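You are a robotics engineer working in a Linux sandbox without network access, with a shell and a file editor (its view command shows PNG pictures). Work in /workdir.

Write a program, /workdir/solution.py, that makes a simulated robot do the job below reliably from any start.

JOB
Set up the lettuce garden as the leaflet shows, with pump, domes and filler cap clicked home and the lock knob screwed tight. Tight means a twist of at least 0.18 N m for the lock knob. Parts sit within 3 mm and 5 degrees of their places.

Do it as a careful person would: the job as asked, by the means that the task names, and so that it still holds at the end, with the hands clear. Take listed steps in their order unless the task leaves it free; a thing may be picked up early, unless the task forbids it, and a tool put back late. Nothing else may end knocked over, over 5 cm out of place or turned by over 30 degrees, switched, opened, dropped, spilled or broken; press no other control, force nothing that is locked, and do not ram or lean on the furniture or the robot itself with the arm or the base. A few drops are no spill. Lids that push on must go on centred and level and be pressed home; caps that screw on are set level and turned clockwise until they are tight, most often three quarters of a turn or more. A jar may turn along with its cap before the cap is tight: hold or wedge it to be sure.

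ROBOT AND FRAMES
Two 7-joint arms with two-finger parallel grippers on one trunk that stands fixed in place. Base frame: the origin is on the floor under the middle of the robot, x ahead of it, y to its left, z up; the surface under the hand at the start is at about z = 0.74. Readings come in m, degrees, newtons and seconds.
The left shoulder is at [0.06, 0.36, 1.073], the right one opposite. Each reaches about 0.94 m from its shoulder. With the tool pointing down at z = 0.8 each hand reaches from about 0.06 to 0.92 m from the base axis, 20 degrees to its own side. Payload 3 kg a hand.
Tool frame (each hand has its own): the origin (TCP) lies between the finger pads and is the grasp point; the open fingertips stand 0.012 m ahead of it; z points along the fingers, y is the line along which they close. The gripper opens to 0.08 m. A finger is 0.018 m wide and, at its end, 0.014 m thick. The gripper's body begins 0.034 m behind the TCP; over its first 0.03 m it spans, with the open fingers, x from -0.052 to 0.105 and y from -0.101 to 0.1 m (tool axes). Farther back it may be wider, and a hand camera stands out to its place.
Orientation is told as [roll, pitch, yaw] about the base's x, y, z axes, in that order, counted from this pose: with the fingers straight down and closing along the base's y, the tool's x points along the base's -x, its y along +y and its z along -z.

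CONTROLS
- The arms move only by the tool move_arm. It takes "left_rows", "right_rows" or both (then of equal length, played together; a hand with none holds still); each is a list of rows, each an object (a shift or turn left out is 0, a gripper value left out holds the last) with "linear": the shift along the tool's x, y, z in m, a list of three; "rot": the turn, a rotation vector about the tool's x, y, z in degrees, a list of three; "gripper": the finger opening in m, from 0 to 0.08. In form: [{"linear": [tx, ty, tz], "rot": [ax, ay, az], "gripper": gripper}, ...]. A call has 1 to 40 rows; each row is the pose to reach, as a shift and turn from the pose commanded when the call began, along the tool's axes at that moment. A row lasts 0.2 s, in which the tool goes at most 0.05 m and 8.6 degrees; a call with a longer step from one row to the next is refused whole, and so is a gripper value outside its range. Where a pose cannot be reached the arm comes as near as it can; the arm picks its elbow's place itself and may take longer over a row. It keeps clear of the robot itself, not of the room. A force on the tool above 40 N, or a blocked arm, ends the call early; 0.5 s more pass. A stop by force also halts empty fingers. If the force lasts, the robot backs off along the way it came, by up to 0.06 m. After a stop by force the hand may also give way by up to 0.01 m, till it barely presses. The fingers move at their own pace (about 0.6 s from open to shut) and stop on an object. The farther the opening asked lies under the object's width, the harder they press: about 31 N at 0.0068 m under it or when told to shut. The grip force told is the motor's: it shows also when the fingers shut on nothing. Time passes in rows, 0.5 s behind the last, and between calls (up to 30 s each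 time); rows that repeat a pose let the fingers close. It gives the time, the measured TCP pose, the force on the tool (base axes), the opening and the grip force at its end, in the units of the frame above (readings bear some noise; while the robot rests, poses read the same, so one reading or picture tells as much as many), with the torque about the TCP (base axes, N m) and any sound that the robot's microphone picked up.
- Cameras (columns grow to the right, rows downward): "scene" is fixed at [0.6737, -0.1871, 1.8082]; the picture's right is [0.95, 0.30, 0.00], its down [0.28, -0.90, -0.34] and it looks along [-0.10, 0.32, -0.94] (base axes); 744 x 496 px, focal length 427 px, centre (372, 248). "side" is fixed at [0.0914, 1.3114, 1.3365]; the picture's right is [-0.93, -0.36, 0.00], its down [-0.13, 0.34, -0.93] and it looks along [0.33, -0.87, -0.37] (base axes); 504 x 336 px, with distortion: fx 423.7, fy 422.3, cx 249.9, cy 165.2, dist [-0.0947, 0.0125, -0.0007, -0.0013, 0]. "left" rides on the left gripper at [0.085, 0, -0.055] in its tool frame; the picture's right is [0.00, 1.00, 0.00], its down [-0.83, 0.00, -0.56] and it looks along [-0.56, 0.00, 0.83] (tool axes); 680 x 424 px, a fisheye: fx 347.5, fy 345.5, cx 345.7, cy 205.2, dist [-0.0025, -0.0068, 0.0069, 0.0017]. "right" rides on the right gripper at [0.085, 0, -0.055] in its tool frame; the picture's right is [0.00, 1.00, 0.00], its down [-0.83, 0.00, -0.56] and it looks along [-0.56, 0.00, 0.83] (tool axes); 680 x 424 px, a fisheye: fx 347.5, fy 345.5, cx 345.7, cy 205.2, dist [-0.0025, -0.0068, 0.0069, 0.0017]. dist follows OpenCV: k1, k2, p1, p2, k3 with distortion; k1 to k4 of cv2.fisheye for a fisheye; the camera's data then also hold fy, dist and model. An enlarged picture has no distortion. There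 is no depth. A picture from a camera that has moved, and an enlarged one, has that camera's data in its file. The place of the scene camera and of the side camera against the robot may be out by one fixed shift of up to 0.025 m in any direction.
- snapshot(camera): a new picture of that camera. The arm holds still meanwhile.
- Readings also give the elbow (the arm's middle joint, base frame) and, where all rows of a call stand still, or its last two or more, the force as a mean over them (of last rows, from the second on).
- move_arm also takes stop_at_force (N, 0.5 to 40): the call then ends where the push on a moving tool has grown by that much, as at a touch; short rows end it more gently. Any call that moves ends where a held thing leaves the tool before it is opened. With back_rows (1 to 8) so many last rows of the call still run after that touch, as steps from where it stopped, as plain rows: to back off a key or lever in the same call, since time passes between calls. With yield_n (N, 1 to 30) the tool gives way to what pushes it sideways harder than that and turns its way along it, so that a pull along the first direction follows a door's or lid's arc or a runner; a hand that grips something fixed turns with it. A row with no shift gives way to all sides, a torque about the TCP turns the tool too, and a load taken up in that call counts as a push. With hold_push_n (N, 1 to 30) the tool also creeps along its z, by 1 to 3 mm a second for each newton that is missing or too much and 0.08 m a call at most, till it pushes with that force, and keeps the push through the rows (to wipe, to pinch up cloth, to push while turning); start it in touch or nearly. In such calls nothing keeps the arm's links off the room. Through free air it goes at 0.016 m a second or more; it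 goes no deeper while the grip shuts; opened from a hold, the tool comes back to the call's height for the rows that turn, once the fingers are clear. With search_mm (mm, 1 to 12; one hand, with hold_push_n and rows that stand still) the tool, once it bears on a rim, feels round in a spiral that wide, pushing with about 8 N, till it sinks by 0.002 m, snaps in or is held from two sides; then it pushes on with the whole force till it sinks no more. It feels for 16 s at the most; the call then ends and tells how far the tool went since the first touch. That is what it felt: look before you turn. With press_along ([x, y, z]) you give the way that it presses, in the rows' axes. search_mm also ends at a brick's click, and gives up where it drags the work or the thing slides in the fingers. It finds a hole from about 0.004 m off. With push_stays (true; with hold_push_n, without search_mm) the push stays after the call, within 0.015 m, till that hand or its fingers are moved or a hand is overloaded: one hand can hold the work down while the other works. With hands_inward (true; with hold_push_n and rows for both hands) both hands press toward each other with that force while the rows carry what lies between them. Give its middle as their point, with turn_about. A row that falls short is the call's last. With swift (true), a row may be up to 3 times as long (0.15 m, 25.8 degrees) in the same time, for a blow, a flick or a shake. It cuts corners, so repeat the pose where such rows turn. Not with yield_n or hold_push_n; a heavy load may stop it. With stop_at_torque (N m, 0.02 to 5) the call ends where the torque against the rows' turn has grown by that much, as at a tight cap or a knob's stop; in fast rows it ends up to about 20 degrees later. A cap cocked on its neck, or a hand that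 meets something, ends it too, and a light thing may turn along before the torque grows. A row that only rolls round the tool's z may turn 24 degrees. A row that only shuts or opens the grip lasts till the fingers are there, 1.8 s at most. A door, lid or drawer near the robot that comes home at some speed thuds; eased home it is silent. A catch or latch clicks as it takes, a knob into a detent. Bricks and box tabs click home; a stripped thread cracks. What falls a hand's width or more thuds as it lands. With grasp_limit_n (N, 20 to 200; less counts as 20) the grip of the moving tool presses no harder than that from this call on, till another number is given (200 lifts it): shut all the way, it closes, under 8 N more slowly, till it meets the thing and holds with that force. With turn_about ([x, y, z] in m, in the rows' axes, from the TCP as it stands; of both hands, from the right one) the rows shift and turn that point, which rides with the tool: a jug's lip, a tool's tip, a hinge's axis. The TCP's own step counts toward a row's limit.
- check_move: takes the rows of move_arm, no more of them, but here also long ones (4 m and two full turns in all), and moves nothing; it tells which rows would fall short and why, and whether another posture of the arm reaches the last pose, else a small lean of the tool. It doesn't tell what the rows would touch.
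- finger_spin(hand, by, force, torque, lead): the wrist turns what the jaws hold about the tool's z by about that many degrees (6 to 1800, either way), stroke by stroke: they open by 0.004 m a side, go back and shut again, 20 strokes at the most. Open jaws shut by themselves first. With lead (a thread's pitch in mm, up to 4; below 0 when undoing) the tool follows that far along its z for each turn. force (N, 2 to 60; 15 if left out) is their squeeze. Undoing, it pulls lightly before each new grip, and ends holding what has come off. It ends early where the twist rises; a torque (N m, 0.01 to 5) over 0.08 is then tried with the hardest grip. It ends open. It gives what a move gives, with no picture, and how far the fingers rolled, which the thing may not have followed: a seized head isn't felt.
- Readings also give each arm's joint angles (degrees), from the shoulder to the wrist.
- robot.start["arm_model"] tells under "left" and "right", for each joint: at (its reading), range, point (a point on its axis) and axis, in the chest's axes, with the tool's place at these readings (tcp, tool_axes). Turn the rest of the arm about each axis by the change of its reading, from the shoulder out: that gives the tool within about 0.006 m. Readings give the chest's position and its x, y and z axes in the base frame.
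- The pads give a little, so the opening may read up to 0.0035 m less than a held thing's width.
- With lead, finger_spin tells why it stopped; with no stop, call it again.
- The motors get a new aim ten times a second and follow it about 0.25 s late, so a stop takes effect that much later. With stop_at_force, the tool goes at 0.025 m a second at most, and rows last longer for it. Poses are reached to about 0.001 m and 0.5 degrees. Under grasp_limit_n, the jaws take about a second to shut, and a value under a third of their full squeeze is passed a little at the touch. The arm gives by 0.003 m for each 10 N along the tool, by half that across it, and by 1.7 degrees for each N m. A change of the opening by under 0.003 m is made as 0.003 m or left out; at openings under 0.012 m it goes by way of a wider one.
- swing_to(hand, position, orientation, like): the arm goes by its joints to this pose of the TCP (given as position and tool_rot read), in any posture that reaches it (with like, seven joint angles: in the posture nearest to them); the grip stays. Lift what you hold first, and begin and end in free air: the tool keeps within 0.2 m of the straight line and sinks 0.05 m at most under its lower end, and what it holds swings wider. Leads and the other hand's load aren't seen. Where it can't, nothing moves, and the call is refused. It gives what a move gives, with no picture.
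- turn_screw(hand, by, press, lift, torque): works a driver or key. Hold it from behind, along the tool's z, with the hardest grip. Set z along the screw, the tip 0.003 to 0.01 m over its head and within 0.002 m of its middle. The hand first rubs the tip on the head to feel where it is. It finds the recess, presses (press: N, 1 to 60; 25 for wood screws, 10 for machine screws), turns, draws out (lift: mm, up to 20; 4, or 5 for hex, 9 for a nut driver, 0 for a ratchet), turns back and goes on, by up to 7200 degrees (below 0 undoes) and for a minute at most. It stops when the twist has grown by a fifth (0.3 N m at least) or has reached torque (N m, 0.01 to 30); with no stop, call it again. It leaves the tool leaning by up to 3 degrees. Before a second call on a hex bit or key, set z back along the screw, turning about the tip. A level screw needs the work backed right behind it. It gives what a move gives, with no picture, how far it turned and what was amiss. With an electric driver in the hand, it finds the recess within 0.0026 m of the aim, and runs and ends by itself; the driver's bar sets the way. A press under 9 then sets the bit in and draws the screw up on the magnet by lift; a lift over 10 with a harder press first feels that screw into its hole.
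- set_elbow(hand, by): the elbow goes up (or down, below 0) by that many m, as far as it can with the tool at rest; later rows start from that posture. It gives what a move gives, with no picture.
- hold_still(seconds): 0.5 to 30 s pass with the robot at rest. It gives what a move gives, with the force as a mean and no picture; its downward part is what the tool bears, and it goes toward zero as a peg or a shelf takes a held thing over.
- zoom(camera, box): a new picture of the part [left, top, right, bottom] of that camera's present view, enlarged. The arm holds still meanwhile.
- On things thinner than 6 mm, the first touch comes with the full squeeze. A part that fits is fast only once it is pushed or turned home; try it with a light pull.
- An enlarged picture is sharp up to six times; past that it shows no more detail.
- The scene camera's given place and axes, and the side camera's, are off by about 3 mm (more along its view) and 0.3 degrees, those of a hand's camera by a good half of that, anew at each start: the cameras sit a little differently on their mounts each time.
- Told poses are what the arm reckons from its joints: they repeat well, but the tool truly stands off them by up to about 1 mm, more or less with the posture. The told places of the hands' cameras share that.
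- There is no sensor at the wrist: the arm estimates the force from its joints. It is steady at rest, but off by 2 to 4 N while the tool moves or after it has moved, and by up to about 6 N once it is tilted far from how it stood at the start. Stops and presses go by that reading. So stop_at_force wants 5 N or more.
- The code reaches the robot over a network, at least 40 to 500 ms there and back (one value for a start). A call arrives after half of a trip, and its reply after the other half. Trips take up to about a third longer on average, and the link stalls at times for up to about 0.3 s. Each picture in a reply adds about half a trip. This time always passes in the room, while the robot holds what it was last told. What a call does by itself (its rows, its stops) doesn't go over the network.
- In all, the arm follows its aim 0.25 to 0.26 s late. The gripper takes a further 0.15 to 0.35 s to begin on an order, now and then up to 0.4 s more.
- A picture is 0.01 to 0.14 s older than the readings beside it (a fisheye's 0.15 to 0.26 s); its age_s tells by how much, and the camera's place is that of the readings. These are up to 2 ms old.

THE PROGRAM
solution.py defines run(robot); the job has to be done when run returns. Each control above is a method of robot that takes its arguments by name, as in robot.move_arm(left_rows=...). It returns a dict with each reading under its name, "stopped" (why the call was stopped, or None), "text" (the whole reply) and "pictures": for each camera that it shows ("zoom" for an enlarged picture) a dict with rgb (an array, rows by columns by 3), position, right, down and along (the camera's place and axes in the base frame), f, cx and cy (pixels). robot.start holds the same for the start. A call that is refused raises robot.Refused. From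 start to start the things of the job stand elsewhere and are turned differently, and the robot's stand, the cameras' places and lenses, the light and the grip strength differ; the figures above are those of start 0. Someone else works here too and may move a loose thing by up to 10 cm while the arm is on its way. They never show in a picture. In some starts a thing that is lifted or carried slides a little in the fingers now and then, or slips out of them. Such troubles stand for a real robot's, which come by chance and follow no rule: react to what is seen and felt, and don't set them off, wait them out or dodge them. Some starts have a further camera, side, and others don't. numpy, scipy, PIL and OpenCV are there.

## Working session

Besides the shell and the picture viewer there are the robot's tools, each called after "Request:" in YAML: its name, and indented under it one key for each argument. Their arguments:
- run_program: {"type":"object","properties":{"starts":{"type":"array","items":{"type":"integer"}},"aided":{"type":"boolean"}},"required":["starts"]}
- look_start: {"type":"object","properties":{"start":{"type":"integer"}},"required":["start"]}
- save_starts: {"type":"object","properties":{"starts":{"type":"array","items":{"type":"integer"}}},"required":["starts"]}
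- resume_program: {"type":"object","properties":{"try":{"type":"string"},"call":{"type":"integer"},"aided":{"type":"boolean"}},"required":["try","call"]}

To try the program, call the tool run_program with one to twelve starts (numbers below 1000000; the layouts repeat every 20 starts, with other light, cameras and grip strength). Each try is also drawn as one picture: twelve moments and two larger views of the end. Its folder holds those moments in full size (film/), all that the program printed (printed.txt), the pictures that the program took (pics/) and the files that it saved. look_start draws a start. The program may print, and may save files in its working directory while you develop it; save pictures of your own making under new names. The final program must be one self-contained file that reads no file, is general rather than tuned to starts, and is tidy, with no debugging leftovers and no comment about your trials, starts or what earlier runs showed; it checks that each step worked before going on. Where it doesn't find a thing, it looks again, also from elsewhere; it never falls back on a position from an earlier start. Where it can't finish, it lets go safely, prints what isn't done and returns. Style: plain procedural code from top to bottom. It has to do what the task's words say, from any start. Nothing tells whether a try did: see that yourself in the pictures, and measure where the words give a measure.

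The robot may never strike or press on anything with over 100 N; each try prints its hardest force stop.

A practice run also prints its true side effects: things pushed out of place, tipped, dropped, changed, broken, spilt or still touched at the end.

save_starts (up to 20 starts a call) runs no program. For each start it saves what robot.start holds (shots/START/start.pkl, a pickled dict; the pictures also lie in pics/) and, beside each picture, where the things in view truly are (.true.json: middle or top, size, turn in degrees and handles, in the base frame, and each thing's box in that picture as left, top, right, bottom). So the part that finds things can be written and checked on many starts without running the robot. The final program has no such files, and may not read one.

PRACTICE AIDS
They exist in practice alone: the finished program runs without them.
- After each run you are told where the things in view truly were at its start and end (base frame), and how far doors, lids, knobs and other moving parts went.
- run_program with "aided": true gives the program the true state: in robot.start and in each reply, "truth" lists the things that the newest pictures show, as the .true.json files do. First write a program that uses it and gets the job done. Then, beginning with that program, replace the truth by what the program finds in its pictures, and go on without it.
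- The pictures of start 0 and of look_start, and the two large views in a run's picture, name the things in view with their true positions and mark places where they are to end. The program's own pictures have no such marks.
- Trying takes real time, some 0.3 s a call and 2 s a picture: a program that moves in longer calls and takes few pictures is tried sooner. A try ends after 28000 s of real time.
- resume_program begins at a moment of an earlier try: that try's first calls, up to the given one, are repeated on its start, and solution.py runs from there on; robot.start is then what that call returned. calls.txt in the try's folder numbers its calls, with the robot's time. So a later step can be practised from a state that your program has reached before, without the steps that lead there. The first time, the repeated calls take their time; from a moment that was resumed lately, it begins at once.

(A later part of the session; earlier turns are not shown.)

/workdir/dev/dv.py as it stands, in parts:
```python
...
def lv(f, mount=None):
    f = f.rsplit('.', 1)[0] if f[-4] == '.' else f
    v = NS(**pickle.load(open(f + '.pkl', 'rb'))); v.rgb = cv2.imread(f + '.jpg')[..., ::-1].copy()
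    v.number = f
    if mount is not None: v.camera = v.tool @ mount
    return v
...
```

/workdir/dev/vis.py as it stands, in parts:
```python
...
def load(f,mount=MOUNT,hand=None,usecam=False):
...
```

```bash
cd /workdir && cat > /tmp/bx.py <<'EOF'
exec(open('dev/dv.py').read())
v=lv('runs/031_start111/v124_measure_host')
for t in v.truth: print(t)
EOF
python /tmp/bx.py; ls runs/031_start111/pics | head; ls runs | tr '\n' ' '
```

```text
{'name': 'garden base', 'centre': [0.514, 0.083, 0.782], 'size': [0.21, 0.148, 0.085], 'yaw': -83.0, 'tilt': 0, 'foot_top_z': [0.74, 0.825]}
{'name': 'grow deck', 'centre': [0.501, 0.081, 0.832], 'size': [0.203, 0.113, 0.026], 'yaw': -83.0, 'tilt': 0, 'foot_top_z': [0.819, 0.845]}
{'name': 'water gauge', 'centre': [0.537, 0.085, 0.811], 'size': [0.019, 0.019, 0.083], 'yaw': -96.0, 'tilt': 0, 'foot_top_z': [0.77, 0.853]}
{'name': 'grow basket', 'centre': [0.482, 0.017, 0.812], 'size': [0.038, 0.036, 0.055], 'yaw': -81.0, 'tilt': 0, 'foot_top_z': [0.785, 0.84]}
{'name': 'seed plug', 'centre': [0.482, 0.016, 0.819], 'size': [0.022, 0.022, 0.06], 'yaw': -63.0, 'tilt': 0, 'foot_top_z': [0.789, 0.849]}
{'name': 'grow basket', 'centre': [0.522, 0.146, 0.812], 'size': [0.038, 0.036, 0.055], 'yaw': -123.0, 'tilt': 0, 'foot_top_z': [0.785, 0.84]}
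{'name': 'seed plug', 'centre': [0.522, 0.147, 0.819], 'size': [0.022, 0.022, 0.06], 'yaw': -62.0, 'tilt': 0, 'foot_top_z': [0.789, 0.849]}
{'name': 'grow basket', 'centre': [0.468, 0.139, 0.812], 'size': [0.038, 0.036, 0.055], 'yaw': -124.0, 'tilt': 0, 'foot_top_z': [0.785, 0.84]}
{'name': 'seed plug', 'centre': [0.467, 0.139, 0.819], 'size': [0.022, 0.022, 0.06], 'yaw': -66.0, 'tilt': 0, 'foot_top_z': [0.789, 0.849]}
{'name': 'grow basket', 'centre': [0.535, 0.024, 0.812], 'size': [0.038, 0.036, 0.055], 'yaw': -36.0, 'tilt': 0, 'foot_top_z': [0.785, 0.84]}
{'name': 'seed plug', 'centre': [0.536, 0.024, 0.819], 'size': [0.022, 0.022, 0.06], 'yaw': -81.0, 'tilt': 0, 'foot_top_z': [0.789, 0.849]}
{'name': 'lamp post', 'centre': [0.574, 0.09, 0.966], 'size': [0.018, 0.018, 0.231], 'yaw': -83.0, 'tilt': 1, 'foot_top_z': [0.85, 1.081]}
{'name': 'lamp hood', 'centre': [0.543, -0.168, 0.757], 'size': [0.2, 0.135, 0.027], 'yaw': -91.0, 'tilt': 0, 'foot_top_z': [0.744, 0.771]}
{'name': 'water pump', 'centre': [0.5, 0.082, 0.77], 'size': [0.036, 0.026, 0.048], 'yaw': -83.0, 'tilt': 0, 'foot_top_z': [0.746, 0.794]}
{'name': 'grow dome', 'centre': [0.468, 0.139, 0.855], 'size': [0.036, 0.035, 0.036], 'yaw': 114.0, 'tilt': 0, 'foot_top_z': [0.837, 0.873]}
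{'name': 'grow dome', 'centre': [0.535, 0.024, 0.855], 'size': [0.036, 0.035, 0.036], 'yaw': -85.0, 'tilt': 0, 'foot_top_z': [0.837, 0.873]}
000_left.json
000_left.png
000_right.json
000_right.png
000_scene.json
000_scene.png
000_side.json
000_side.png
010_zoom.json
010_zoom.png
002_start3 003_start4 004_start0 005_start0 006_start0 007_start2 008_start13 008_start22 008_start4 008_start7 009_start4 010_start4 011_start0 011_start1 011_start13 011_start14 011_start15 011_start19 011_start6 011_start9 012_start4 012_start5 012_start7 013_start21 013_start23 013_start26 013_start28 013_start29 013_start30 013_start32 013_start35 014_start30 015_start40 015_start42 015_start43 015_start47 015_start52 015_start54 015_start56 015_start57 015_start58 015_start59 016_start58 017_start58 018_start60 018_start66 019_start61 019_start62 019_start63 019_start64 019_start65 019_start66 019_start67 019_start78 020_start61 020_start62 020_start63 020_start64 020_start66 020_start78 021_start66 021_start68 021_start70 021_start71 021_start72 021_start78 022_start68 022_start73 022_start74 022_start75 022_start76 022_start77 023_start68 023_start74 023_start77 023_start79 023_start80 023_start81 024_start77 024_start82 024_start83 024_start84 024_start85 024_start86 025_start77 025_start82 025_start85 025_start87 025_start88 025_start89 026_start77 026_start86 026_start90 026_start91 026_start92 026_start93 027_start77 027_start85 027_start94 027_start95 027_start96 027_start97 028_start100 028_start101 028_start102 028_start103 028_start98 028_start99 029_start104 029_start105 029_start106 029_start107 029_start108 029_start109 030_start110 030_start111 030_start112 030_start113 030_start114 030_start115 031_start111 032_start116 032_start117 032_start118 032_start119 033_start120 033_start121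 033_start122 033_start123 
```

```bash
cd /workdir && cat > /tmp/st.py <<'EOF'
import glob,pickle,numpy as np,sys
from types import SimpleNamespace
H=np.array([(-62,-27),(-62,27),(62,-27),(62,27)])
def loc(t,ref,dy=0):
    a=np.radians(ref['yaw']); R=np.array([[np.cos(a),np.sin(a)],[-np.sin(a),np.cos(a)]])
    return R@(np.array(t['centre'][:2])-ref['centre'][:2])*1000+(0,dy)
S={k:[] for k in ('b0','b1','b2','p2deck','b2base','p2base','deck','gauge','gaugebase')}
runs=0
for d in sorted(glob.glob('runs/0[123]*')):
    fs=sorted(glob.glob(d+'/v*.pkl')); stage={}
    for f in fs:
        if not ('inspect' in f or 'host' in f or 'pick' in f): continue
        try: v=pickle.load(open(f,'rb'))
        except Exception: continue
        tr=v.get('truth') or []
        g=lambda n:[t for t in tr if t['name'].endswith(n)]
        if not g('deck') or g('deck')[0]['centre'][2]<.83 or not g('base'): continue
        B=[t for t in g('basket') if abs(t['centre'][2]-.812)<.0015]; P=[t for t in g('plug') if abs(t['centre'][2]-.819)<.0015]
        nd=sum(t.kind=='dome' and t.host is not None for t in v['things'])
        if len(B)==4:
            k=0 if not P else 2 if nd==4 else 1 if len(P)==4 and nd==0 else None
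            if k is not None: stage[k]=(B,P,g('deck')[0],g('base')[0],g('gauge'))
    if len(stage)==3:
        runs+=1
        off=lambda p:p-H[np.argmin(np.linalg.norm(H-p,axis=1))]
        for k in range(3): S['b%d'%k]+=[off(loc(t,stage[k][2])) for t in stage[k][0]]
        B,P,dk,bs,G=stage[2]
        S['p2deck']+=[off(loc(t,dk)) for t in P]; S['b2base']+=[off(loc(t,bs,14)) for t in B]; S['p2base']+=[off(loc(t,bs,14)) for t in P]
        S['deck'].append(loc(dk,bs,14)); S['gauge']+=[loc(t,dk)-(0,36) for t in G]; S['gaugebase']+=[loc(t,bs,14)-(0,36) for t in G]
print(runs)
for k,a in S.items():
    a=np.array(a); r=np.linalg.norm(a,axis=1)
    print(k,len(a),'mean',a.mean(0).round(2),'rms',np.sqrt((r**2).mean()).round(2),'denoised',np.sqrt(max((r**2).mean()-(.45 if k not in('deck','gauge','gaugebase') else .35),0)).round(2),'p90,max',np.percentile(r,90).round(1),np.sort(r)[-4:].round(1))
EOF
python /tmp/st.py
```

```text
Traceback (most recent call last):
  File "/tmp/st.py", line 19, in <module>
    nd=sum(t.kind=='dome' and t.host is not None for t in v['things'])
  File "/tmp/st.py", line 19, in <genexpr>
    nd=sum(t.kind=='dome' and t.host is not None for t in v['things'])
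                              ^^^^^^
AttributeError: 'types.SimpleNamespace' object has no attribute 'host'
```

```bash
cd /workdir && sed -i "s/t.host is not None/getattr(t,'host',None) is not None/" /tmp/st.py && python /tmp/st.py
```

```text
44
b0 176 mean [0.11 0.02] rms 0.92 denoised 0.63 p90,max 1.4 [1.7 1.7 1.7 2.1]
b1 176 mean [0.13 0.05] rms 0.97 denoised 0.7 p90,max 1.4 [1.7 1.7 1.8 2.1]
b2 176 mean [0.08 0.09] rms 1.13 denoised 0.91 p90,max 1.7 [2.  2.  2.1 2.3]
p2deck 176 mean [0.07 0.05] rms 1.42 denoised 1.26 p90,max 2.1 [2.7 2.7 2.9 3.3]
b2base 176 mean [0.4  0.26] rms 1.82 denoised 1.69 p90,max 2.5 [3.  3.  3.3 3.3]
p2base 176 mean [0.39 0.22] rms 2.06 denoised 1.95 p90,max 2.8 [3.3 3.6 3.7 4.3]
deck 44 mean [0.32 0.17] rms 1.07 denoised 0.89 p90,max 1.5 [1.6 1.6 1.7 1.7]
gauge 44 mean [-0.02  0.05] rms 0.76 denoised 0.47 p90,max 1.1 [1.2 1.3 1.4 1.5]
gaugebase 44 mean [0.31 0.22] rms 1.38 denoised 1.24 p90,max 2.0 [2.1 2.1 2.1 2.4]
```

```bash
cd /workdir && cat > /tmp/st2.py <<'EOF'
import glob,pickle,numpy as np,sys,collections
H=np.array([(-62,-27),(-62,27),(62,-27),(62,27)])
def Rm(ref):
    a=np.radians(ref['yaw']); return np.array([[np.cos(a),np.sin(a)],[-np.sin(a),np.cos(a)]])
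def d(t,ref): return (np.array(t['centre'][:2])-ref['centre'][:2])*1000
S=collections.defaultdict(list)
for dd in (sys.argv[1:] or sorted(glob.glob('runs/0[123]*'))):
    fs=sorted(glob.glob(dd+'/v*.pkl')); stage={}
    for f in fs:
        try: v=pickle.load(open(f,'rb'))
        except Exception: continue
        tr=v.get('truth') or []
        g=lambda n:[t for t in tr if t['name'].endswith(n)]
        if not g('deck') or abs(g('deck')[0]['centre'][2]-.832)>.0015 or not g('base'): continue
        cnt=collections.Counter(t.kind for t in v['things'] if getattr(t,'host',None) is not None)
        key=[k for k,n in (('deck',1),('cap',1),('gauge',1),('basket',4),('plug',4),('dome',4),('post',1),('hood',1)) if cnt[k]==n]
        if not key: continue
        order=['deck','cap','gauge','basket','plug','dome','post','hood']; nxt=order[order.index(key[-1])+1:]
        if nxt and cnt[nxt[0]]: continue
        if key[-1] in stage and len(g('basket'))<len([t for t in stage[key[-1]] if t['name'].endswith('basket')]): continue
        if key[-1] not in stage or 'inspect' in f or 'pick' in f: stage[key[-1]]=tr
    if 'dome' not in stage: continue
    for k,tr in stage.items():
        g=lambda n:[t for t in tr if t['name'].endswith(n)]
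        dk,bs=g('deck')[0],g('base')[0]
        S['1deck@'+k].append(d(dk,bs)+Rm(bs).T@(0,14)); S['0deckLOCAL@'+k].append(Rm(bs)@d(dk,bs)+(0,14))
        B=[t for t in g('basket') if abs(t['centre'][2]-.812)<.0015]; P=[t for t in g('plug') if abs(t['centre'][2]-.819)<.0015]
        off=lambda p:p-H[np.argmin(np.linalg.norm(H-p,axis=1))]
        for t in B: S['2basket@'+k].append(Rm(dk).T@off(Rm(dk)@d(t,dk)))
        for t in P:
            if B:
                b=min(B,key=lambda b:np.linalg.norm(d(t,b)))
                if np.linalg.norm(d(t,b))<9: S['3plug@'+k].append(d(t,b))
            S['4plugbase@'+k].append(Rm(bs).T@off(Rm(bs)@d(t,bs)+(0,14)))
order=['deck','cap','gauge','basket','plug','dome','post','hood']
for k in sorted(S,key=lambda k:(k[0],order.index(k.split('@')[1]))):
    a=np.array(S[k]); r=np.linalg.norm(a,axis=1)
    print(f'{k:22s}',len(a),'mean',a.mean(0).round(2),'std',a.std(0).round(2),'rms',np.sqrt((r**2).mean()).round(2),'top',np.sort(r)[-3:].round(1))
EOF
python /tmp/st2.py
```

```text
0deckLOCAL@deck        44 mean [0.29 0.06] std [0.61 0.69] rms 0.97 top [1.6 1.6 1.8]
0deckLOCAL@cap         44 mean [ 0.21 -0.01] std [0.64 0.81] rms 1.06 top [1.6 1.6 1.7]
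0deckLOCAL@gauge       44 mean [ 0.13 -0.07] std [0.66 0.75] rms 1.01 top [1.5 1.6 1.7]
0deckLOCAL@basket      44 mean [ 0.27 -0.18] std [0.7  0.74] rms 1.07 top [1.6 1.7 1.7]
0deckLOCAL@plug        44 mean [ 0.27 -0.18] std [0.7  0.74] rms 1.07 top [1.6 1.7 1.7]
0deckLOCAL@dome        44 mean [0.32 0.17] std [0.6  0.81] rms 1.07 top [1.6 1.7 1.7]
0deckLOCAL@post        42 mean [0.3  0.19] std [0.6  0.81] rms 1.07 top [1.6 1.7 1.7]
0deckLOCAL@hood        41 mean [0.32 0.2 ] std [0.6  0.81] rms 1.08 top [1.6 1.7 1.7]
1deck@deck             44 mean [ 0.27 -0.16] std [0.68 0.62] rms 0.97 top [1.6 1.6 1.8]
1deck@cap              44 mean [0.48 0.11] std [0.65 0.68] rms 1.06 top [1.6 1.6 1.7]
1deck@gauge            44 mean [0.23 0.04] std [0.75 0.63] rms 1.01 top [1.5 1.6 1.7]
1deck@basket           44 mean [ 0.23 -0.05] std [0.78 0.69] rms 1.07 top [1.6 1.7 1.7]
1deck@plug             44 mean [ 0.23 -0.05] std [0.78 0.69] rms 1.07 top [1.6 1.7 1.7]
1deck@dome             44 mean [0.68 0.12] std [0.45 0.69] rms 1.07 top [1.6 1.7 1.7]
1deck@post             42 mean [0.67 0.1 ] std [0.46 0.69] rms 1.07 top [1.6 1.7 1.7]
1deck@hood             41 mean [0.68 0.11] std [0.46 0.7 ] rms 1.08 top [1.6 1.7 1.7]
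2basket@basket         176 mean [ 0.18 -0.12] std [0.67 0.59] rms 0.92 top [1.7 1.7 2.1]
2basket@plug           176 mean [ 0.28 -0.14] std [0.69 0.6 ] rms 0.97 top [1.7 1.8 2.1]
2basket@dome           176 mean [0.63 0.16] std [0.58 0.72] rms 1.13 top [2.  2.1 2.3]
2basket@post           168 mean [0.62 0.16] std [0.58 0.72] rms 1.13 top [2.  2.1 2.3]
2basket@hood           164 mean [0.61 0.17] std [0.58 0.72] rms 1.12 top [2.  2.1 2.3]
3plug@plug             176 mean [ 0.11 -0.01] std [0.58 0.57] rms 0.83 top [1.4 2.2 2.2]
3plug@dome             176 mean [0.1  0.01] std [0.63 0.66] rms 0.92 top [1.4 1.4 2. ]
3plug@post             168 mean [0.09 0.01] std [0.63 0.67] rms 0.93 top [1.4 1.4 2. ]
3plug@hood             164 mean [ 0.09 -0.01] std [0.63 0.65] rms 0.91 top [1.4 1.4 1.4]
4plugbase@plug         176 mean [ 0.62 -0.2 ] std [1.11 1.09] rms 1.68 top [3.2 3.3 3.6]
4plugbase@dome         176 mean [1.41 0.29] std [0.88 1.21] rms 2.07 top [3.6 3.7 4.3]
4plugbase@post         168 mean [1.38 0.27] std [0.88 1.21] rms 2.05 top [3.6 3.7 4.3]
4plugbase@hood         164 mean [1.38 0.26] std [0.88 1.2 ] rms 2.05 top [3.6 3.7 4.3]
```

```bash
cd /workdir && cat >> /tmp/st2.py <<'EOF'
a=np.array(S['3plug@dome']).round().astype(int); print(collections.Counter(map(tuple,abs(a).tolist())))
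a=np.array(S['3plug@plug']).round().astype(int); print(collections.Counter(map(tuple,abs(a).tolist())))
for k in ('2basket@dome','4plugbase@dome','0deckLOCAL@dome'):
    r=np.linalg.norm(S[k],axis=1); print(k,np.histogram(r,np.arange(0,5,.333))[0])
a=np.array(S['0deckLOCAL@dome']); print(np.sort(a[:,0]).round(1)); print(np.sort(a[:,1]).round(1))
# rounding simulation
rng=np.random.default_rng(0)
def sim(cd,cb,cp,n=20000):
    yaw=rng.uniform(0,360,n); a=np.radians(yaw); c,s=np.cos(a),np.sin(a)
    push=rng.normal(0.2,0.8,n); u=np.c_[np.cos(push),np.sin(push)]
    ul=np.c_[c*u[:,0]+s*u[:,1],-s*u[:,0]+c*u[:,1]]; dl=np.clip(ul*1.5,-cd,cd)
    pb=push+rng.normal(0,.7,n); b=cb*np.sqrt(rng.uniform(.5,1,n))[:,None]*np.c_[np.cos(pb),np.sin(pb)]
    pp=rng.uniform(0,6.3,n); p=cp*np.c_[np.cos(pp),np.sin(pp)]
    W=lambda l:np.c_[c*l[:,0]-s*l[:,1],s*l[:,0]+c*l[:,1]]
    base=rng.uniform(0,1,(n,2)); true=W(dl)+b+p; P=base+W(np.tile([62.,13.],(n,1))*1+np.c_[0*a,-54.*rng.integers(0,2,n)])+true
    nom=P-true-base; da=np.radians(yaw.round()-yaw); nomr=nom+da[:,None]*np.c_[-nom[:,1],nom[:,0]]
    seen=P.round()-base.round()-nomr
    rt,rs=np.linalg.norm(true,axis=1),np.linalg.norm(seen,axis=1)
    print(cd,cb,cp,'true max',rt.max().round(2),'P(true>3)',(rt>3).mean(),'seen rms',np.sqrt((rs**2).mean()).round(2),'hist',(np.histogram(rs,np.arange(0,5,.333))[0]*176/n).round(1))
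sim(.7,1.0,.7); sim(.75,1.1,.75); sim(.8,1.2,.8); sim(1,1.2,.8)
EOF
python /tmp/st2.py | tail -16
```

```text
[-0.8 -0.7 -0.5 -0.5 -0.4 -0.4 -0.3 -0.3 -0.3 -0.3 -0.3 -0.2 -0.2 -0.2
 -0.1  0.   0.   0.1  0.1  0.2  0.2  0.3  0.3  0.3  0.4  0.5  0.5  0.7
  0.7  0.7  0.7  0.7  0.7  0.8  0.8  0.9  1.   1.   1.   1.2  1.2  1.2
  1.2  1.7]
[-1.3 -1.3 -1.2 -1.1 -1.  -1.  -1.  -1.  -1.  -0.5 -0.4 -0.3 -0.3 -0.3
 -0.1 -0.1 -0.  -0.  -0.  -0.  -0.   0.1  0.4  0.5  0.7  0.7  0.7  0.8
  0.9  0.9  0.9  1.   1.   1.   1.   1.   1.   1.   1.   1.   1.   1.
  1.   1.4]
0.7 1.0 0.7 true max 2.68 P(true>3) 0.0 seen rms 1.91 hist [ 1.7  6.6 14.3 24.7 28.6 32.6 28.1 21.8 12.   4.5  1.2  0.1  0.   0.
  0. ]
0.75 1.1 0.75 true max 2.91 P(true>3) 0.0 seen rms 2.05 hist [ 1.   5.1 11.4 20.4 25.4 30.8 29.4 24.9 16.2  8.1  2.7  0.5  0.   0.
  0. ]
0.8 1.2 0.8 true max 3.11 P(true>3) 0.00965 seen rms 2.17 hist [ 0.9  4.   9.8 17.7 21.9 29.2 27.9 26.6 19.9 11.8  4.8  1.3  0.2  0.
  0. ]
1 1.2 0.8 true max 3.39 P(true>3) 0.0593 seen rms 2.33 hist [ 0.6  2.3  6.6 14.1 19.6 26.  27.7 27.9 23.2 16.6  8.1  2.7  0.5  0.1
  0. ]
```

```bash
cd /workdir && python /tmp/st2.py | grep -A2 "Counter\|@dome \[" | head -20
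```

```text
Counter({(0, 0): 60, (0, 1): 44, (1, 0): 42, (1, 1): 29, (0, 2): 1})
Counter({(0, 0): 82, (1, 0): 39, (0, 1): 35, (1, 1): 18, (2, 1): 1, (1, 2): 1})
2basket@dome [ 8 38 43 40 26 19  2  0  0  0  0  0  0  0  0]
4plugbase@dome [ 3  5 12 23 23 27 27 25 16 11  2  1  1  0  0]
0deckLOCAL@dome [ 4  5 11 15  7  2  0  0  0  0  0  0  0  0  0]
[-0.8 -0.7 -0.5 -0.5 -0.4 -0.4 -0.3 -0.3 -0.3 -0.3 -0.3 -0.2 -0.2 -0.2
 -0.1  0.   0.   0.1  0.1  0.2  0.2  0.3  0.3  0.3  0.4  0.5  0.5  0.7
```

```bash
cd /workdir && for n in 394 421 445 469; do sed -n "$((n-1)),$((n+6))p" runs/031_start111/log.txt | sed -e 's/ E=\[[^]]*\]//' -e 's/ J=\[[^]]*\]//' | cut -c1-330; echo; done; grep -n "press cap" -B4 -A3 runs/031_start111/log.txt | sed -e 's/ E=\[[^]]*\]//' -e 's/ J=\[[^]]*\]//' | cut -c1-330; grep -n "note(" src/h_work.py | head -40
```

```text
   .484 t=820.1 move_arm {'left_rows': 5, 'stop_at_force': 8} p=[0.4674, 0.1387, 0.8676] r=[-0.1, 0.2, 6.4] F=[0.3, 0.4, 0.7] M=[-0.11, 0.09, 0.18] w=0.0344 g=23.1 STOP=None | 
   .485 t=822.3 move_arm {'left_rows': 7, 'stop_at_force': 6} p=[0.4677, 0.139, 0.8631] r=[-0.1, 0.2, 6.4] F=[0.1, -1.1, 1.8] M=[0.0, 0.31, 0.08] w=0.0344 g=24.0 STOP=stopped in row 7 (left hand): the force on the tool changed by as much as was asked; the commanded pose now lies on the row's line, as far along as the tool got | 
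#485 v108 c70 entry dome STOPPED [0.04 0.1  2.03]
   .486 t=824.7 move_arm {'left_rows': 8, 'hold_push_n': 20} p=[0.4682, 0.1388, 0.8616] r=[-0.1, 0.1, 6.4] F=[-8.5, 1.7, 21.0] M=[0.05, 0.33, 0.18] w=0.0344 g=23.8 STOP=None | heard: snap
#486 v108 c70 press dome 20 [ 0.54 -0.1   0.53] heard: snap
   .487 t=826.6 move_arm {'left_rows': 1} p=[0.4687, 0.1394, 0.8618] r=[-0.1, 0.2, 6.4] F=[0.4, -1.7, 0.8] M=[0.04, 0.13, 0.06] w=0.0432 g=0.1 STOP=None | 
   .488 t=828.5 move_arm {'left_rows': 5} p=[0.4686, 0.1387, 0.9142] r=[-0.1, 0.2, 6.4] F=[-0.5, -0.5, 0.0] M=[0.04, 0.14, -0.02] w=0.0432 g=0.0 STOP=None | 
#488 v108 c71 way dome hand=right yaw=60 lean=0 turn=30 effort=38.2

   .511 t=866.7 move_arm {'right_rows': 6, 'stop_at_force': 8} p=[0.5222, 0.1439, 0.8667] r=[0.4, -0.4, 6.5] F=[0.1, -0.4, 1.7] M=[0.2, 0.01, -0.08] w=0.0352 g=23.4 STOP=None | 
   .512 t=868.9 move_arm {'right_rows': 7, 'stop_at_force': 6} p=[0.5231, 0.1447, 0.8622] r=[0.4, -0.4, 6.5] F=[-0.6, -1.7, 4.2] M=[0.32, 0.11, -0.09] w=0.0352 g=23.3 STOP=None | 
#512 v112 c72 entry dome  [0.45 0.01 1.52]
   .513 t=871.3 move_arm {'right_rows': 8, 'hold_push_n': 20} p=[0.5243, 0.1458, 0.8584] r=[0.4, -0.8, 6.1] F=[-3.7, -4.4, 20.3] M=[-0.05, 0.1, -0.14] w=0.0344 g=21.2 STOP=None | heard: snap
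#513 v112 c72 press dome 20 [ 1.65  1.11 -2.28] heard: snap
   .514 t=874.0 move_arm {'right_rows': 1} p=[0.5242, 0.1458, 0.8586] r=[0.4, -0.9, 6.1] F=[-0.1, -0.6, 0.0] M=[0.28, 0.05, -0.09] w=0.0432 g=0.1 STOP=None | 
   .515 t=876.0 move_arm {'right_rows': 6} p=[0.5235, 0.1452, 0.9077] r=[0.3, -0.5, 6.1] F=[0.4, -1.1, -0.8] M=[0.09, 0.1, -0.05] w=0.0432 g=0.1 STOP=None | 
#515 v112 c72 way dome hand=right yaw=60 lean=0 turn=30 effort=36.3

   .535 t=907.1 move_arm {'right_rows': 6, 'stop_at_force': 8} p=[0.4819, 0.0161, 0.8675] r=[-0.1, -0.8, 6.6] F=[-0.4, -1.0, 1.2] M=[0.17, -0.02, -0.15] w=0.0352 g=23.8 STOP=None | 
   .536 t=909.3 move_arm {'right_rows': 7, 'stop_at_force': 6} p=[0.4818, 0.0151, 0.863] r=[0.2, -0.7, 6.2] F=[0.8, -0.5, 2.7] M=[0.02, 0.12, -0.05] w=0.0352 g=23.1 STOP=None | 
#536 v116 c73 entry dome  [ 0.14 -0.65  1.63]
   .537 t=911.7 move_arm {'right_rows': 8, 'hold_push_n': 20} p=[0.4826, 0.0159, 0.8614] r=[0.3, -1.0, 6.2] F=[-2.0, -3.4, 20.1] M=[-0.09, 0.09, -0.12] w=0.0352 g=22.8 STOP=None | heard: snap
#537 v116 c73 press dome 20 [0.94 0.15 0.03] heard: snap
   .538 t=913.6 move_arm {'right_rows': 1} p=[0.4828, 0.016, 0.8614] r=[0.2, -1.0, 6.2] F=[0.6, -0.4, 0.9] M=[0.05, 0.02, -0.08] w=0.0432 g=0.1 STOP=None | 
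   .539 t=915.5 move_arm {'right_rows': 5} p=[0.4824, 0.0153, 0.9129] r=[0.3, -1.0, 6.2] F=[1.1, -0.9, -0.1] M=[0.2, 0.19, -0.04] w=0.0432 g=0.1 STOP=None | 
#539 v116 c73 way dome hand=right yaw=0 lean=0 turn=90 effort=35.4

   .559 t=946.0 move_arm {'right_rows': 5, 'stop_at_force': 8} p=[0.5365, 0.0215, 0.8684] r=[0.0, -0.2, 6.7] F=[0.7, -0.1, 0.0] M=[0.16, 0.19, -0.14] w=0.0356 g=23.3 STOP=None | 
   .560 t=948.2 move_arm {'right_rows': 7, 'stop_at_force': 6} p=[0.5363, 0.0213, 0.8631] r=[0.0, -0.1, 6.2] F=[0.3, -0.9, 4.9] M=[0.26, 0.33, -0.13] w=0.0356 g=23.4 STOP=None | 
#560 v120 c74 entry dome  [ 0.29 -0.05  1.29]
   .561 t=950.7 move_arm {'right_rows': 8, 'hold_push_n': 20} p=[0.5364, 0.0218, 0.8613] r=[0.0, -0.4, 6.1] F=[-3.2, -3.3, 19.6] M=[0.15, 0.25, -0.21] w=0.0356 g=23.2 STOP=None | heard: snap
#561 v120 c74 press dome 20 [ 0.39  0.45 -0.51] heard: snap
   .562 t=952.5 move_arm {'right_rows': 1} p=[0.5372, 0.0224, 0.8617] r=[0.0, -0.4, 6.1] F=[0.3, -0.7, -0.3] M=[0.21, 0.15, -0.22] w=0.0436 g=0.0 STOP=None | 
   .563 t=954.4 move_arm {'right_rows': 5} p=[0.5363, 0.0213, 0.9108] r=[-0.2, 0.0, 6.1] F=[0.8, -0.9, -0.4] M=[-0.03, 0.22, -0.01] w=0.0436 g=0.1 STOP=None | 
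#563 v120 c74 way post hand=right yaw=0 lean=0 turn=90 effort=27.4

136-   .195 t=345.9 move_arm {'right_rows': 5, 'stop_at_force': 8} p=[0.4654, 0.0764, 0.8542] r=[-0.2, -1.0, 6.4] F=[-0.2, -0.2, 1.2] M=[0.16, 0.1, -0.06] w=0.0168 g=29.4 STOP=None | 
137-   .196 t=348.6 move_arm {'right_rows': 9, 'stop_at_force': 6} p=[0.4645, 0.0766, 0.8444] r=[-0.6, -1.1, 6.4] F=[0.1, 0.6, 2.5] M=[-0.07, 0.17, 0.06] w=0.0168 g=29.8 STOP=None | 
138-#196 v45 c45 entry cap  [-0.36  0.37  1.24]
139-   .197 t=351.0 move_arm {'right_rows': 8, 'hold_push_n': 22} p=[0.4655, 0.0773, 0.8423] r=[-0.4, -1.2, 6.3] F=[-3.4, -5.8, 22.7] M=[-0.12, 0.32, -0.01] w=0.0168 g=29.6 STOP=None | heard: snap
140:#197 v45 c45 press cap 22 [ 0.64  1.07 -0.86] heard: snap
141-   .198 t=352.8 move_arm {'right_rows': 1} p=[0.4655, 0.0772, 0.8422] r=[-0.4, -1.2, 6.3] F=[0.7, -0.4, 0.7] M=[-0.06, 0.26, -0.01] w=0.0228 g=0.0 STOP=None | 
142-   .199 t=354.6 move_arm {'right_rows': 5} p=[0.4646, 0.0764, 0.8922] r=[-0.6, -0.7, 6.3] F=[0.3, 0.3, -0.3] M=[0.01, 0.01, -0.15] w=0.0228 g=0.1 STOP=None | 
143-#199 v45 c45 way gauge hand=left yaw=0 lean=0 turn=75 effort=31.6
33:    note("sight", kind, found.quality, (found.pose - thing.pose)[:3, 3] / MM, err(kind, found.pose))
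42:    note("again", kind, close.quality, found.quality, (found.pose - thing.pose)[:3, 3] / MM, (close.pose - found.pose)[:3, 3] / MM, err(kind, found.pose))
50:    note("gripped", kind, opening(hand), astray / MM)
76:    note("hold", "SLID" if found is slid else "kept", kind, kept.quality, slid.quality, (change := inv(view.tool) @ found.pose @ inv(load.hold))[:3, 3] / MM, Rotation.from_matrix(change[:3, :3]).as_rotvec(degrees=True), err(kind, found.pose))
97:    note("pinned", "base", found.quality, (found.pose - nominal(base))[:3, 3] / MM, err("base", found.pose))
110:        note("guide", "deck", found.quality, (found.pose - nominal(deck))[:3, 3] / MM, err("deck", found.pose))
121:    note("host", kind, found.quality, (found.pose - nominal(host))[:3, 3] / MM, angle_between(found.pose[:3, 2], UP), err(kind, found.pose))
163:    note("tipped", (tool(hand) - tipped(-2, -2.5, 1.5))[:3, 3] / MM)
168:    note("edged", (tool(hand) - tipped(1.2, -2.5, 1.5, pitch=0))[:3, 3] / MM)
171:    note("levelled", (tool(hand) - tipped(0.8, 1.4, 0.5, 0, 0))[:3, 3] / MM)
175:    note("lying", (lying - goal @ load.hold)[:3, 3] / MM, angle_between(lying[:3, 2], UP))
191:    note("entry", kind, "STOPPED" if stopped else "", (tool(hand) - goal)[:3, 3] / MM)
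194:        note("search", kind, (tool(hand) - goal)[:3, 3] / MM)
200:        note("slide", kind, "STOPPED" if state.reading["stopped"] else "", (tool(hand) - goal)[:3, 3] / MM)
204:            note("press", kind, force, (tool(hand) - goal)[:3, 3] / MM, state.heard)
220:        note("spin", rolled, tool(hand)[:3, 3], reply["stopped"])
252:    note("placed", kind, found.quality, (found.pose - thing.pose)[:3, 3] / MM, angle_between(found.pose[:3, 2], UP), found.proud, err(kind, thing.pose))
255:        note("REPLACED", kind, found.quality, (found.pose - thing.pose)[:3, 3] / MM, angle_between(found.pose[:3, 2], UP), found.proud, err(kind, thing.pose))
301:    note("way", thing.kind, way)
389:            note("TROUBLE", kind, trouble)
```

```bash
cd /workdir && python - <<'EOF'
import difflib
def rd(d):
    L=[l.split() for l in open(d+'/calls.txt')]
    t=[float(l[1]) for l in L]; return [l[3] for l in L],[round(b-a,1) for a,b in zip([0]+t,t)],L
a,da,La=rd('runs/030_start111'); b,db,Lb=rd('runs/031_start111')
print(len(a),len(b), {len(l) for l in La})
for op in difflib.SequenceMatcher(None,a,b,autojunk=False).get_opcodes():
    if op[0]!='equal': print(op,[(i+1,a[i],da[i]) for i in range(max(op[1]-3,0),min(op[2]+3,len(a)))], b[op[3]:op[4]])
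    else:
        for i,j in zip(range(op[1],op[2]),range(op[3],op[4])):
            if abs(da[i]-db[j])>0.7 and a[i] in('move_arm','finger_spin'): print('   time',i+1,j+1,a[i],da[i],db[j])
EOF
sed -n '/^def insert/,/^def screw_down/p' src/h_work.py
```

```text
657 657 {4}
   time 50 50 move_arm 3.2 2.4
   time 103 103 move_arm 1.5 2.5
   time 104 104 move_arm 1.3 2.2
   time 146 146 move_arm 2.5 3.2
   time 222 222 move_arm 1.8 2.6
   time 282 282 move_arm 1.8 2.6
   time 484 484 move_arm 1.8 2.6
   time 541 541 move_arm 1.5 2.4
   time 644 644 move_arm 3.4 2.6
   time 649 649 finger_spin 64.6 65.5
   time 650 650 finger_spin 37.9 44.7
   time 651 651 finger_spin 15.7 13.4
def insert(load, host, goal):
    """Feels the load into its place and presses it home."""
    hand, kind, how = load.hand, load.thing.kind, HANDLING[load.thing.kind]

    def left():
        return tool(hand)[2, 3] - goal[2, 3]

    go(hand, raised(goal, how.entry + 0.015), pace=0.02)
    go(hand, raised(goal, how.entry + 0.003), pace=0.004, stop_at_force=8)
    state.heard = ""
    stopped = move(hand, raised(goal, max(how.entry - 0.006, how.short)), pace=0.0015, stop_at_force=6)
    note("entry", kind, "STOPPED" if stopped else "", (tool(hand) - goal)[:3, 3] / MM)
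    if stopped and is_held(load) and left() > how.entry - 0.0015 and kind not in ("dome", "knob"):
        press(hand, max(how.push, 8), search_mm=4)
        note("search", kind, (tool(hand) - goal)[:3, 3] / MM)
        shift = frame((tool(hand) - goal)[:3, 3] * [1, 1, 0])
        goal = shift @ goal
        relocate(host, shift @ host.pose)
    if left() > how.short + 0.002 and how.entry > 0.012:
        move(hand, raised(goal, how.short + 0.001), pace=0.003, stop_at_force=8)
        note("slide", kind, "STOPPED" if state.reading["stopped"] else "", (tool(hand) - goal)[:3, 3] / MM)
    for force in (how.push, 30) if how.clicks else (how.push,):
        if force and is_held(load) and left() < how.short + max(how.entry / 2, 0.01):
            press(hand, force)
            note("press", kind, force, (tool(hand) - goal)[:3, 3] / MM, state.heard)
        if "snap" in state.heard:
            break
    if how.clicks and "snap" not in state.heard:
        raise Trouble(f"the {kind} did not click home")
    if not how.clicks and not -6 * MM < left() - how.short < max(how.slack, how.entry / 6):
        raise Trouble(f"the {kind} did not come to rest on its seat")


def screw_down(hand):
```

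```bash
cd /workdir && tail -14 runs/030_start111/calls.txt; cat > solution.py <<'EOF'
def run(robot):
    print(robot.start["text"])
EOF
```

```text
644 1078.4 s move_arm
645 1080.4 s move_arm
646 1082.8 s move_arm
647 1085.3 s move_arm
648 1150.6 s finger_spin
649 1215.2 s finger_spin
650 1253.1 s finger_spin
651 1268.8 s finger_spin
652 1270.8 s move_arm
653 1271.8 s move_arm
654 1273.0 s move_arm
655 1276.8 s move_arm
656 1279.8 s swing_to
657 1281.3 s move_arm
```

Request:
resume_program:
  try: "030_start111"
  call: 650

```text
start 111: the program ran to its end; ended at 1253 s after 0 calls; force stops 1, the hardest at 40 N; side effects: none; picture: runs/034_start111/film.png
truly, at the start (base frame, m): garden base middle [0.513, 0.084, 0.782], turned -83.0 degrees; grow deck middle [0.565, 0.404, 0.757], turned -87.0 degrees; water gauge middle [0.535, 0.262, 0.785], turned -87.0 degrees; grow basket middle [0.461, 0.471, 0.771], turned -87.0 degrees; seed plug middle [0.402, 0.468, 0.774], turned -87.0 degrees; grow basket middle [0.464, 0.403, 0.771], turned -87.0 degrees; seed plug middle [0.406, 0.4, 0.774], turned -87.0 degrees; grow basket middle [0.468, 0.335, 0.771], turned -87.0 degrees; seed plug middle [0.409, 0.332, 0.774], turned -87.0 degrees; grow basket middle [0.471, 0.267, 0.771], turned -87.0 degrees; seed plug middle [0.412, 0.264, 0.774], turned -87.0 degrees; lamp post middle [0.588, -0.311, 0.859], turned -91.0 degrees; lamp hood middle [0.543, -0.168, 0.757], turned -91.0 degrees; water pump middle [0.6, 0.265, 0.768], turned -87.0 degrees; grow dome middle [0.359, 0.032, 0.758], turned 107.0 degrees; grow dome middle [0.407, -0.154, 0.762], turned -91.0 degrees
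truly, at the end (base frame, m): garden base middle [0.514, 0.083, 0.782], turned -83.0 degrees; grow deck middle [0.501, 0.081, 0.832], turned -83.0 degrees; water gauge middle [0.537, 0.085, 0.811], turned -96.0 degrees; grow basket middle [0.483, 0.016, 0.812], turned -81.0 degrees; seed plug middle [0.483, 0.016, 0.819], turned -80.0 degrees; grow basket middle [0.522, 0.146, 0.812], turned -125.0 degrees; seed plug middle [0.522, 0.145, 0.819], turned -65.0 degrees; grow basket middle [0.468, 0.139, 0.812], turned -146.0 degrees; seed plug middle [0.468, 0.139, 0.819], turned -69.0 degrees; grow basket middle [0.536, 0.022, 0.812], turned -24.0 degrees; seed plug middle [0.536, 0.023, 0.819], turned -81.0 degrees; lamp post middle [0.573, 0.09, 0.881], turned -83.0 degrees; lamp hood middle [0.521, 0.084, 0.978], turned -84.0 degrees; water pump middle [0.501, 0.082, 0.77], turned -83.0 degrees; grow dome middle [0.468, 0.139, 0.855], turned 113.0 degrees; grow dome middle [0.536, 0.022, 0.855], turned -85.0 degrees
time_s: 1253.1
left_position: [0.3802, 0.4196, 1.1304]
left_tool_rot: [0.1, -0.2, -0.3]
left_wrist_force: [-1.2, 0.3, 1.4]
left_mean force: [-1.15, 0.22, 1.51]
left_moment: [-0.16, -0.08, -0.04]
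left_grip_width: 0.08
left_grip_force: 0.2
left_joint angles: [-9.9, -43.0, -0.5, 148.6, -0.4, 74.2, -10.4]
left_elbow: [-0.0931, 0.3339, 1.3599]
right_position: [0.572, 0.0883, 1.0138]
right_tool_rot: [1.1, -0.7, 3.7]
right_wrist_force: [0.5, -0.5, 0.7]
right_mean force: [0.46, -0.45, 0.65]
right_moment: [-0.02, 0.06, -0.12]
right_grip_width: 0.0448
right_grip_force: 0.0
right_joint angles: [32.4, 25.7, 10.3, 92.2, -4.6, 61.3, 40.1]
right_elbow: [0.2291, -0.2351, 1.3231]
chest position: [0.0, -0.0001, 1.0729]
chest axes: [[1.0, 0.0, 0.0], [0.0, 1.0, 0.0], [0.0, 0.0, 1.0]]
stops so far: 1, the hardest at 40 N
fingers rolled: 326.0
strokes: 4
stopped: the twist at the wrist rose to the torque asked for
```

```bash
cd /workdir; cat > solution.py <<'EOF'
def run(robot):
    print("\n".join(l for l in robot.start["text"].splitlines() if not any(k in l for k in ("joint", "elbow", "chest"))))
EOF
```

```text
(no output)
```

Request:
resume_program:
  try: "030_start111"
  call: 647

```text
start 111: the program ran to its end; ended at 1085 s after 0 calls; force stops 1, the hardest at 40 N; side effects: garden knob is still touched; picture: runs/035_start111/film.png
truly, at the start (base frame, m): garden base middle [0.513, 0.084, 0.782], turned -83.0 degrees; grow deck middle [0.565, 0.404, 0.757], turned -87.0 degrees; water gauge middle [0.535, 0.262, 0.785], turned -87.0 degrees; grow basket middle [0.461, 0.471, 0.771], turned -87.0 degrees; seed plug middle [0.402, 0.468, 0.774], turned -87.0 degrees; grow basket middle [0.464, 0.403, 0.771], turned -87.0 degrees; seed plug middle [0.406, 0.4, 0.774], turned -87.0 degrees; grow basket middle [0.468, 0.335, 0.771], turned -87.0 degrees; seed plug middle [0.409, 0.332, 0.774], turned -87.0 degrees; grow basket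 middle [0.471, 0.267, 0.771], turned -87.0 degrees; seed plug middle [0.412, 0.264, 0.774], turned -87.0 degrees; lamp post middle [0.588, -0.311, 0.859], turned -91.0 degrees; lamp hood middle [0.543, -0.168, 0.757], turned -91.0 degrees; water pump middle [0.6, 0.265, 0.768], turned -87.0 degrees; grow dome middle [0.359, 0.032, 0.758], turned 107.0 degrees; grow dome middle [0.407, -0.154, 0.762], turned -91.0 degrees
truly, at the end (base frame, m): garden base middle [0.514, 0.083, 0.782], turned -83.0 degrees; grow deck middle [0.501, 0.081, 0.832], turned -83.0 degrees; water gauge middle [0.537, 0.085, 0.811], turned -96.0 degrees; grow basket middle [0.483, 0.016, 0.812], turned -81.0 degrees; seed plug middle [0.483, 0.016, 0.819], turned -80.0 degrees; grow basket middle [0.522, 0.146, 0.812], turned -125.0 degrees; seed plug middle [0.522, 0.145, 0.819], turned -65.0 degrees; grow basket middle [0.468, 0.139, 0.812], turned -146.0 degrees; seed plug middle [0.468, 0.139, 0.819], turned -69.0 degrees; grow basket middle [0.536, 0.022, 0.812], turned -24.0 degrees; seed plug middle [0.536, 0.023, 0.819], turned -81.0 degrees; lamp post middle [0.573, 0.091, 0.88], turned -83.0 degrees; lamp hood middle [0.521, 0.085, 0.976], turned -83.0 degrees; water pump middle [0.501, 0.082, 0.77], turned -83.0 degrees; grow dome middle [0.468, 0.139, 0.855], turned 113.0 degrees; grow dome middle [0.536, 0.022, 0.855], turned -85.0 degrees
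time_s: 1085.3
left_position: [0.3801, 0.4195, 1.1304]
left_tool_rot: [0.1, -0.2, -0.3]
left_wrist_force: [1.1, 1.9, -0.2]
left_mean force: [0.95, 2.08, -0.22]
left_moment: [-0.18, 0.16, 0.06]
left_grip_width: 0.08
left_grip_force: 0.2
right_position: [0.5725, 0.09, 1.0162]
right_tool_rot: [0.0, 0.1, 6.5]
right_wrist_force: [-0.7, -1.6, 3.6]
right_mean force: [-0.76, -1.59, 4.33]
right_moment: [0.07, 0.14, -0.11]
right_grip_width: 0.0288
right_grip_force: 29.9
stops so far: 1, the hardest at 40 N
```

Request:
resume_program:
  try: "030_start111"
  call: 205

```text
start 111: the program ran to its end; ended at 365 s after 0 calls; force stops 1, the hardest at 40 N; side effects: none; picture: runs/036_start111/film.png
truly, at the start (base frame, m): garden base middle [0.513, 0.084, 0.782], turned -83.0 degrees; grow deck middle [0.565, 0.404, 0.757], turned -87.0 degrees; water gauge middle [0.535, 0.262, 0.785], turned -87.0 degrees; grow basket middle [0.461, 0.471, 0.771], turned -87.0 degrees; seed plug middle [0.402, 0.468, 0.774], turned -87.0 degrees; grow basket middle [0.464, 0.403, 0.771], turned -87.0 degrees; seed plug middle [0.406, 0.4, 0.774], turned -87.0 degrees; grow basket middle [0.468, 0.335, 0.771], turned -87.0 degrees; seed plug middle [0.409, 0.332, 0.774], turned -87.0 degrees; grow basket middle [0.471, 0.267, 0.771], turned -87.0 degrees; seed plug middle [0.412, 0.264, 0.774], turned -87.0 degrees; lamp post middle [0.588, -0.311, 0.859], turned -91.0 degrees; lamp hood middle [0.543, -0.168, 0.757], turned -91.0 degrees; water pump middle [0.6, 0.265, 0.768], turned -87.0 degrees; grow dome middle [0.359, 0.032, 0.758], turned 107.0 degrees; grow dome middle [0.407, -0.154, 0.762], turned -91.0 degrees
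truly, at the end (base frame, m): garden base middle [0.514, 0.083, 0.782], turned -83.0 degrees; grow deck middle [0.501, 0.081, 0.832], turned -83.0 degrees; water gauge middle [0.535, 0.262, 0.785], turned -87.0 degrees; grow basket middle [0.461, 0.471, 0.771], turned -87.0 degrees; seed plug middle [0.402, 0.468, 0.774], turned -87.0 degrees; grow basket middle [0.464, 0.403, 0.771], turned -87.0 degrees; seed plug middle [0.406, 0.4, 0.774], turned -87.0 degrees; grow basket middle [0.468, 0.335, 0.771], turned -87.0 degrees; seed plug middle [0.409, 0.332, 0.774], turned -87.0 degrees; grow basket middle [0.471, 0.267, 0.771], turned -87.0 degrees; seed plug middle [0.412, 0.264, 0.774], turned -87.0 degrees; lamp post middle [0.588, -0.311, 0.859], turned -91.0 degrees; lamp hood middle [0.543, -0.168, 0.757], turned -91.0 degrees; water pump middle [0.501, 0.082, 0.77], turned -83.0 degrees; grow dome middle [0.359, 0.032, 0.758], turned 107.0 degrees; grow dome middle [0.407, -0.154, 0.762], turned -91.0 degrees
time_s: 364.4
left_position: [0.5343, 0.26, 0.8829]
left_tool_rot: [0.0, -0.1, 0.0]
left_wrist_force: [0.2, -0.1, 1.2]
left_mean force: [0.24, 0.04, 1.06]
left_moment: [-0.08, 0.13, 0.04]
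left_grip_width: 0.0796
left_grip_force: 0.0
right_position: [0.3799, -0.3802, 1.1298]
right_tool_rot: [0.1, 0.0, -0.1]
right_wrist_force: [0.6, -0.8, -0.4]
right_mean force: [0.56, -0.79, -0.43]
right_moment: [0.08, 0.06, -0.07]
right_grip_width: 0.0796
right_grip_force: 0.1
stops so far: 1, the hardest at 40 N
```

```bash
cd /workdir; grep -E "^#[0-9]+ .* (way|press|search|lying|tipped|edged|levelled|entry|slide) " runs/031_start111/log.txt | awk '{printf "%s %s %s | ", $1,$4,$5}' | fold -w 220
```

```text
#46 way pump | #102 entry pump | #103 press pump | #105 way deck | #138 tipped [-0.37 | #140 edged [0.29 | #142 levelled [ | #145 lying [ | #151 way cap | #196 entry cap | #197 press cap | #199 way gauge | #224 entry gau
ge | #225 slide gauge | #226 press gauge | #232 way basket | #254 entry basket | #255 slide basket | #256 press basket | #262 way basket | #284 entry basket | #285 slide basket | #286 press basket | #292 way basket | #31
5 entry basket | #316 slide basket | #317 press basket | #323 way basket | #346 entry basket | #347 slide basket | #348 press basket | #354 way plug | #374 entry plug | #375 slide plug | #381 way plug | #401 entry plug |
 #402 slide plug | #408 way plug | #429 entry plug | #430 slide plug | #436 way plug | #457 entry plug | #458 slide plug | #464 way dome | #485 entry dome | #486 press dome | #488 way dome | #512 entry dome | #513 press 
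dome | #515 way dome | #536 entry dome | #537 press dome | #539 way dome | #560 entry dome | #561 press dome | #563 way post | #587 entry post | #588 slide post | #589 press post | #595 way hood | #616 entry hood | #617 
slide hood | #618 press hood | #624 way knob | #646 entry knob | #647 press knob | 
```

Request:
resume_program:
  try: "030_start111"
  call: 103

```text
start 111: the program ran to its end; ended at 188 s after 0 calls; force stops 1, the hardest at 40 N; side effects: garden pump is still touched; picture: runs/037_start111/film.png
truly, at the start (base frame, m): garden base middle [0.513, 0.084, 0.782], turned -83.0 degrees; grow deck middle [0.565, 0.404, 0.757], turned -87.0 degrees; water gauge middle [0.535, 0.262, 0.785], turned -87.0 degrees; grow basket middle [0.461, 0.471, 0.771], turned -87.0 degrees; seed plug middle [0.402, 0.468, 0.774], turned -87.0 degrees; grow basket middle [0.464, 0.403, 0.771], turned -87.0 degrees; seed plug middle [0.406, 0.4, 0.774], turned -87.0 degrees; grow basket middle [0.468, 0.335, 0.771], turned -87.0 degrees; seed plug middle [0.409, 0.332, 0.774], turned -87.0 degrees; grow basket middle [0.471, 0.267, 0.771], turned -87.0 degrees; seed plug middle [0.412, 0.264, 0.774], turned -87.0 degrees; lamp post middle [0.588, -0.311, 0.859], turned -91.0 degrees; lamp hood middle [0.543, -0.168, 0.757], turned -91.0 degrees; water pump middle [0.6, 0.265, 0.768], turned -87.0 degrees; grow dome middle [0.359, 0.032, 0.758], turned 107.0 degrees; grow dome middle [0.407, -0.154, 0.762], turned -91.0 degrees
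truly, at the end (base frame, m): garden base middle [0.513, 0.084, 0.782], turned -83.0 degrees; grow deck middle [0.565, 0.404, 0.757], turned -87.0 degrees; water gauge middle [0.535, 0.262, 0.785], turned -87.0 degrees; grow basket middle [0.461, 0.471, 0.771], turned -87.0 degrees; seed plug middle [0.402, 0.468, 0.774], turned -87.0 degrees; grow basket middle [0.464, 0.403, 0.771], turned -87.0 degrees; seed plug middle [0.406, 0.4, 0.774], turned -87.0 degrees; grow basket middle [0.468, 0.335, 0.771], turned -87.0 degrees; seed plug middle [0.409, 0.332, 0.774], turned -87.0 degrees; grow basket middle [0.471, 0.267, 0.771], turned -87.0 degrees; seed plug middle [0.412, 0.264, 0.774], turned -87.0 degrees; lamp post middle [0.588, -0.311, 0.859], turned -91.0 degrees; lamp hood middle [0.543, -0.168, 0.757], turned -91.0 degrees; water pump middle [0.499, 0.083, 0.77], turned -83.0 degrees; grow dome middle [0.359, 0.032, 0.758], turned 107.0 degrees; grow dome middle [0.407, -0.154, 0.762], turned -91.0 degrees
time_s: 187.6
left_position: [0.4981, 0.0818, 0.7965]
left_tool_rot: [0.0, -0.5, -128.4]
left_wrist_force: [-1.3, -1.5, 2.5]
left_mean force: [-0.79, 0.66, 9.34]
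left_moment: [-0.05, 0.26, 0.1]
left_grip_width: 0.0076
left_grip_force: 29.3
right_position: [0.3799, -0.3794, 1.131]
right_tool_rot: [-0.1, -0.1, 0.0]
right_wrist_force: [-0.2, 0.2, -0.2]
right_mean force: [-0.05, 0.41, -0.19]
right_moment: [0.21, 0.1, 0.09]
right_grip_width: 0.08
right_grip_force: 0.0
heard: snap
stops so far: 1, the hardest at 40 N
stopped in row 4 (left hand): the force on the tool passed its limit at 40 N (the readings are from after the stop); the commanded pose is now the measured one
```

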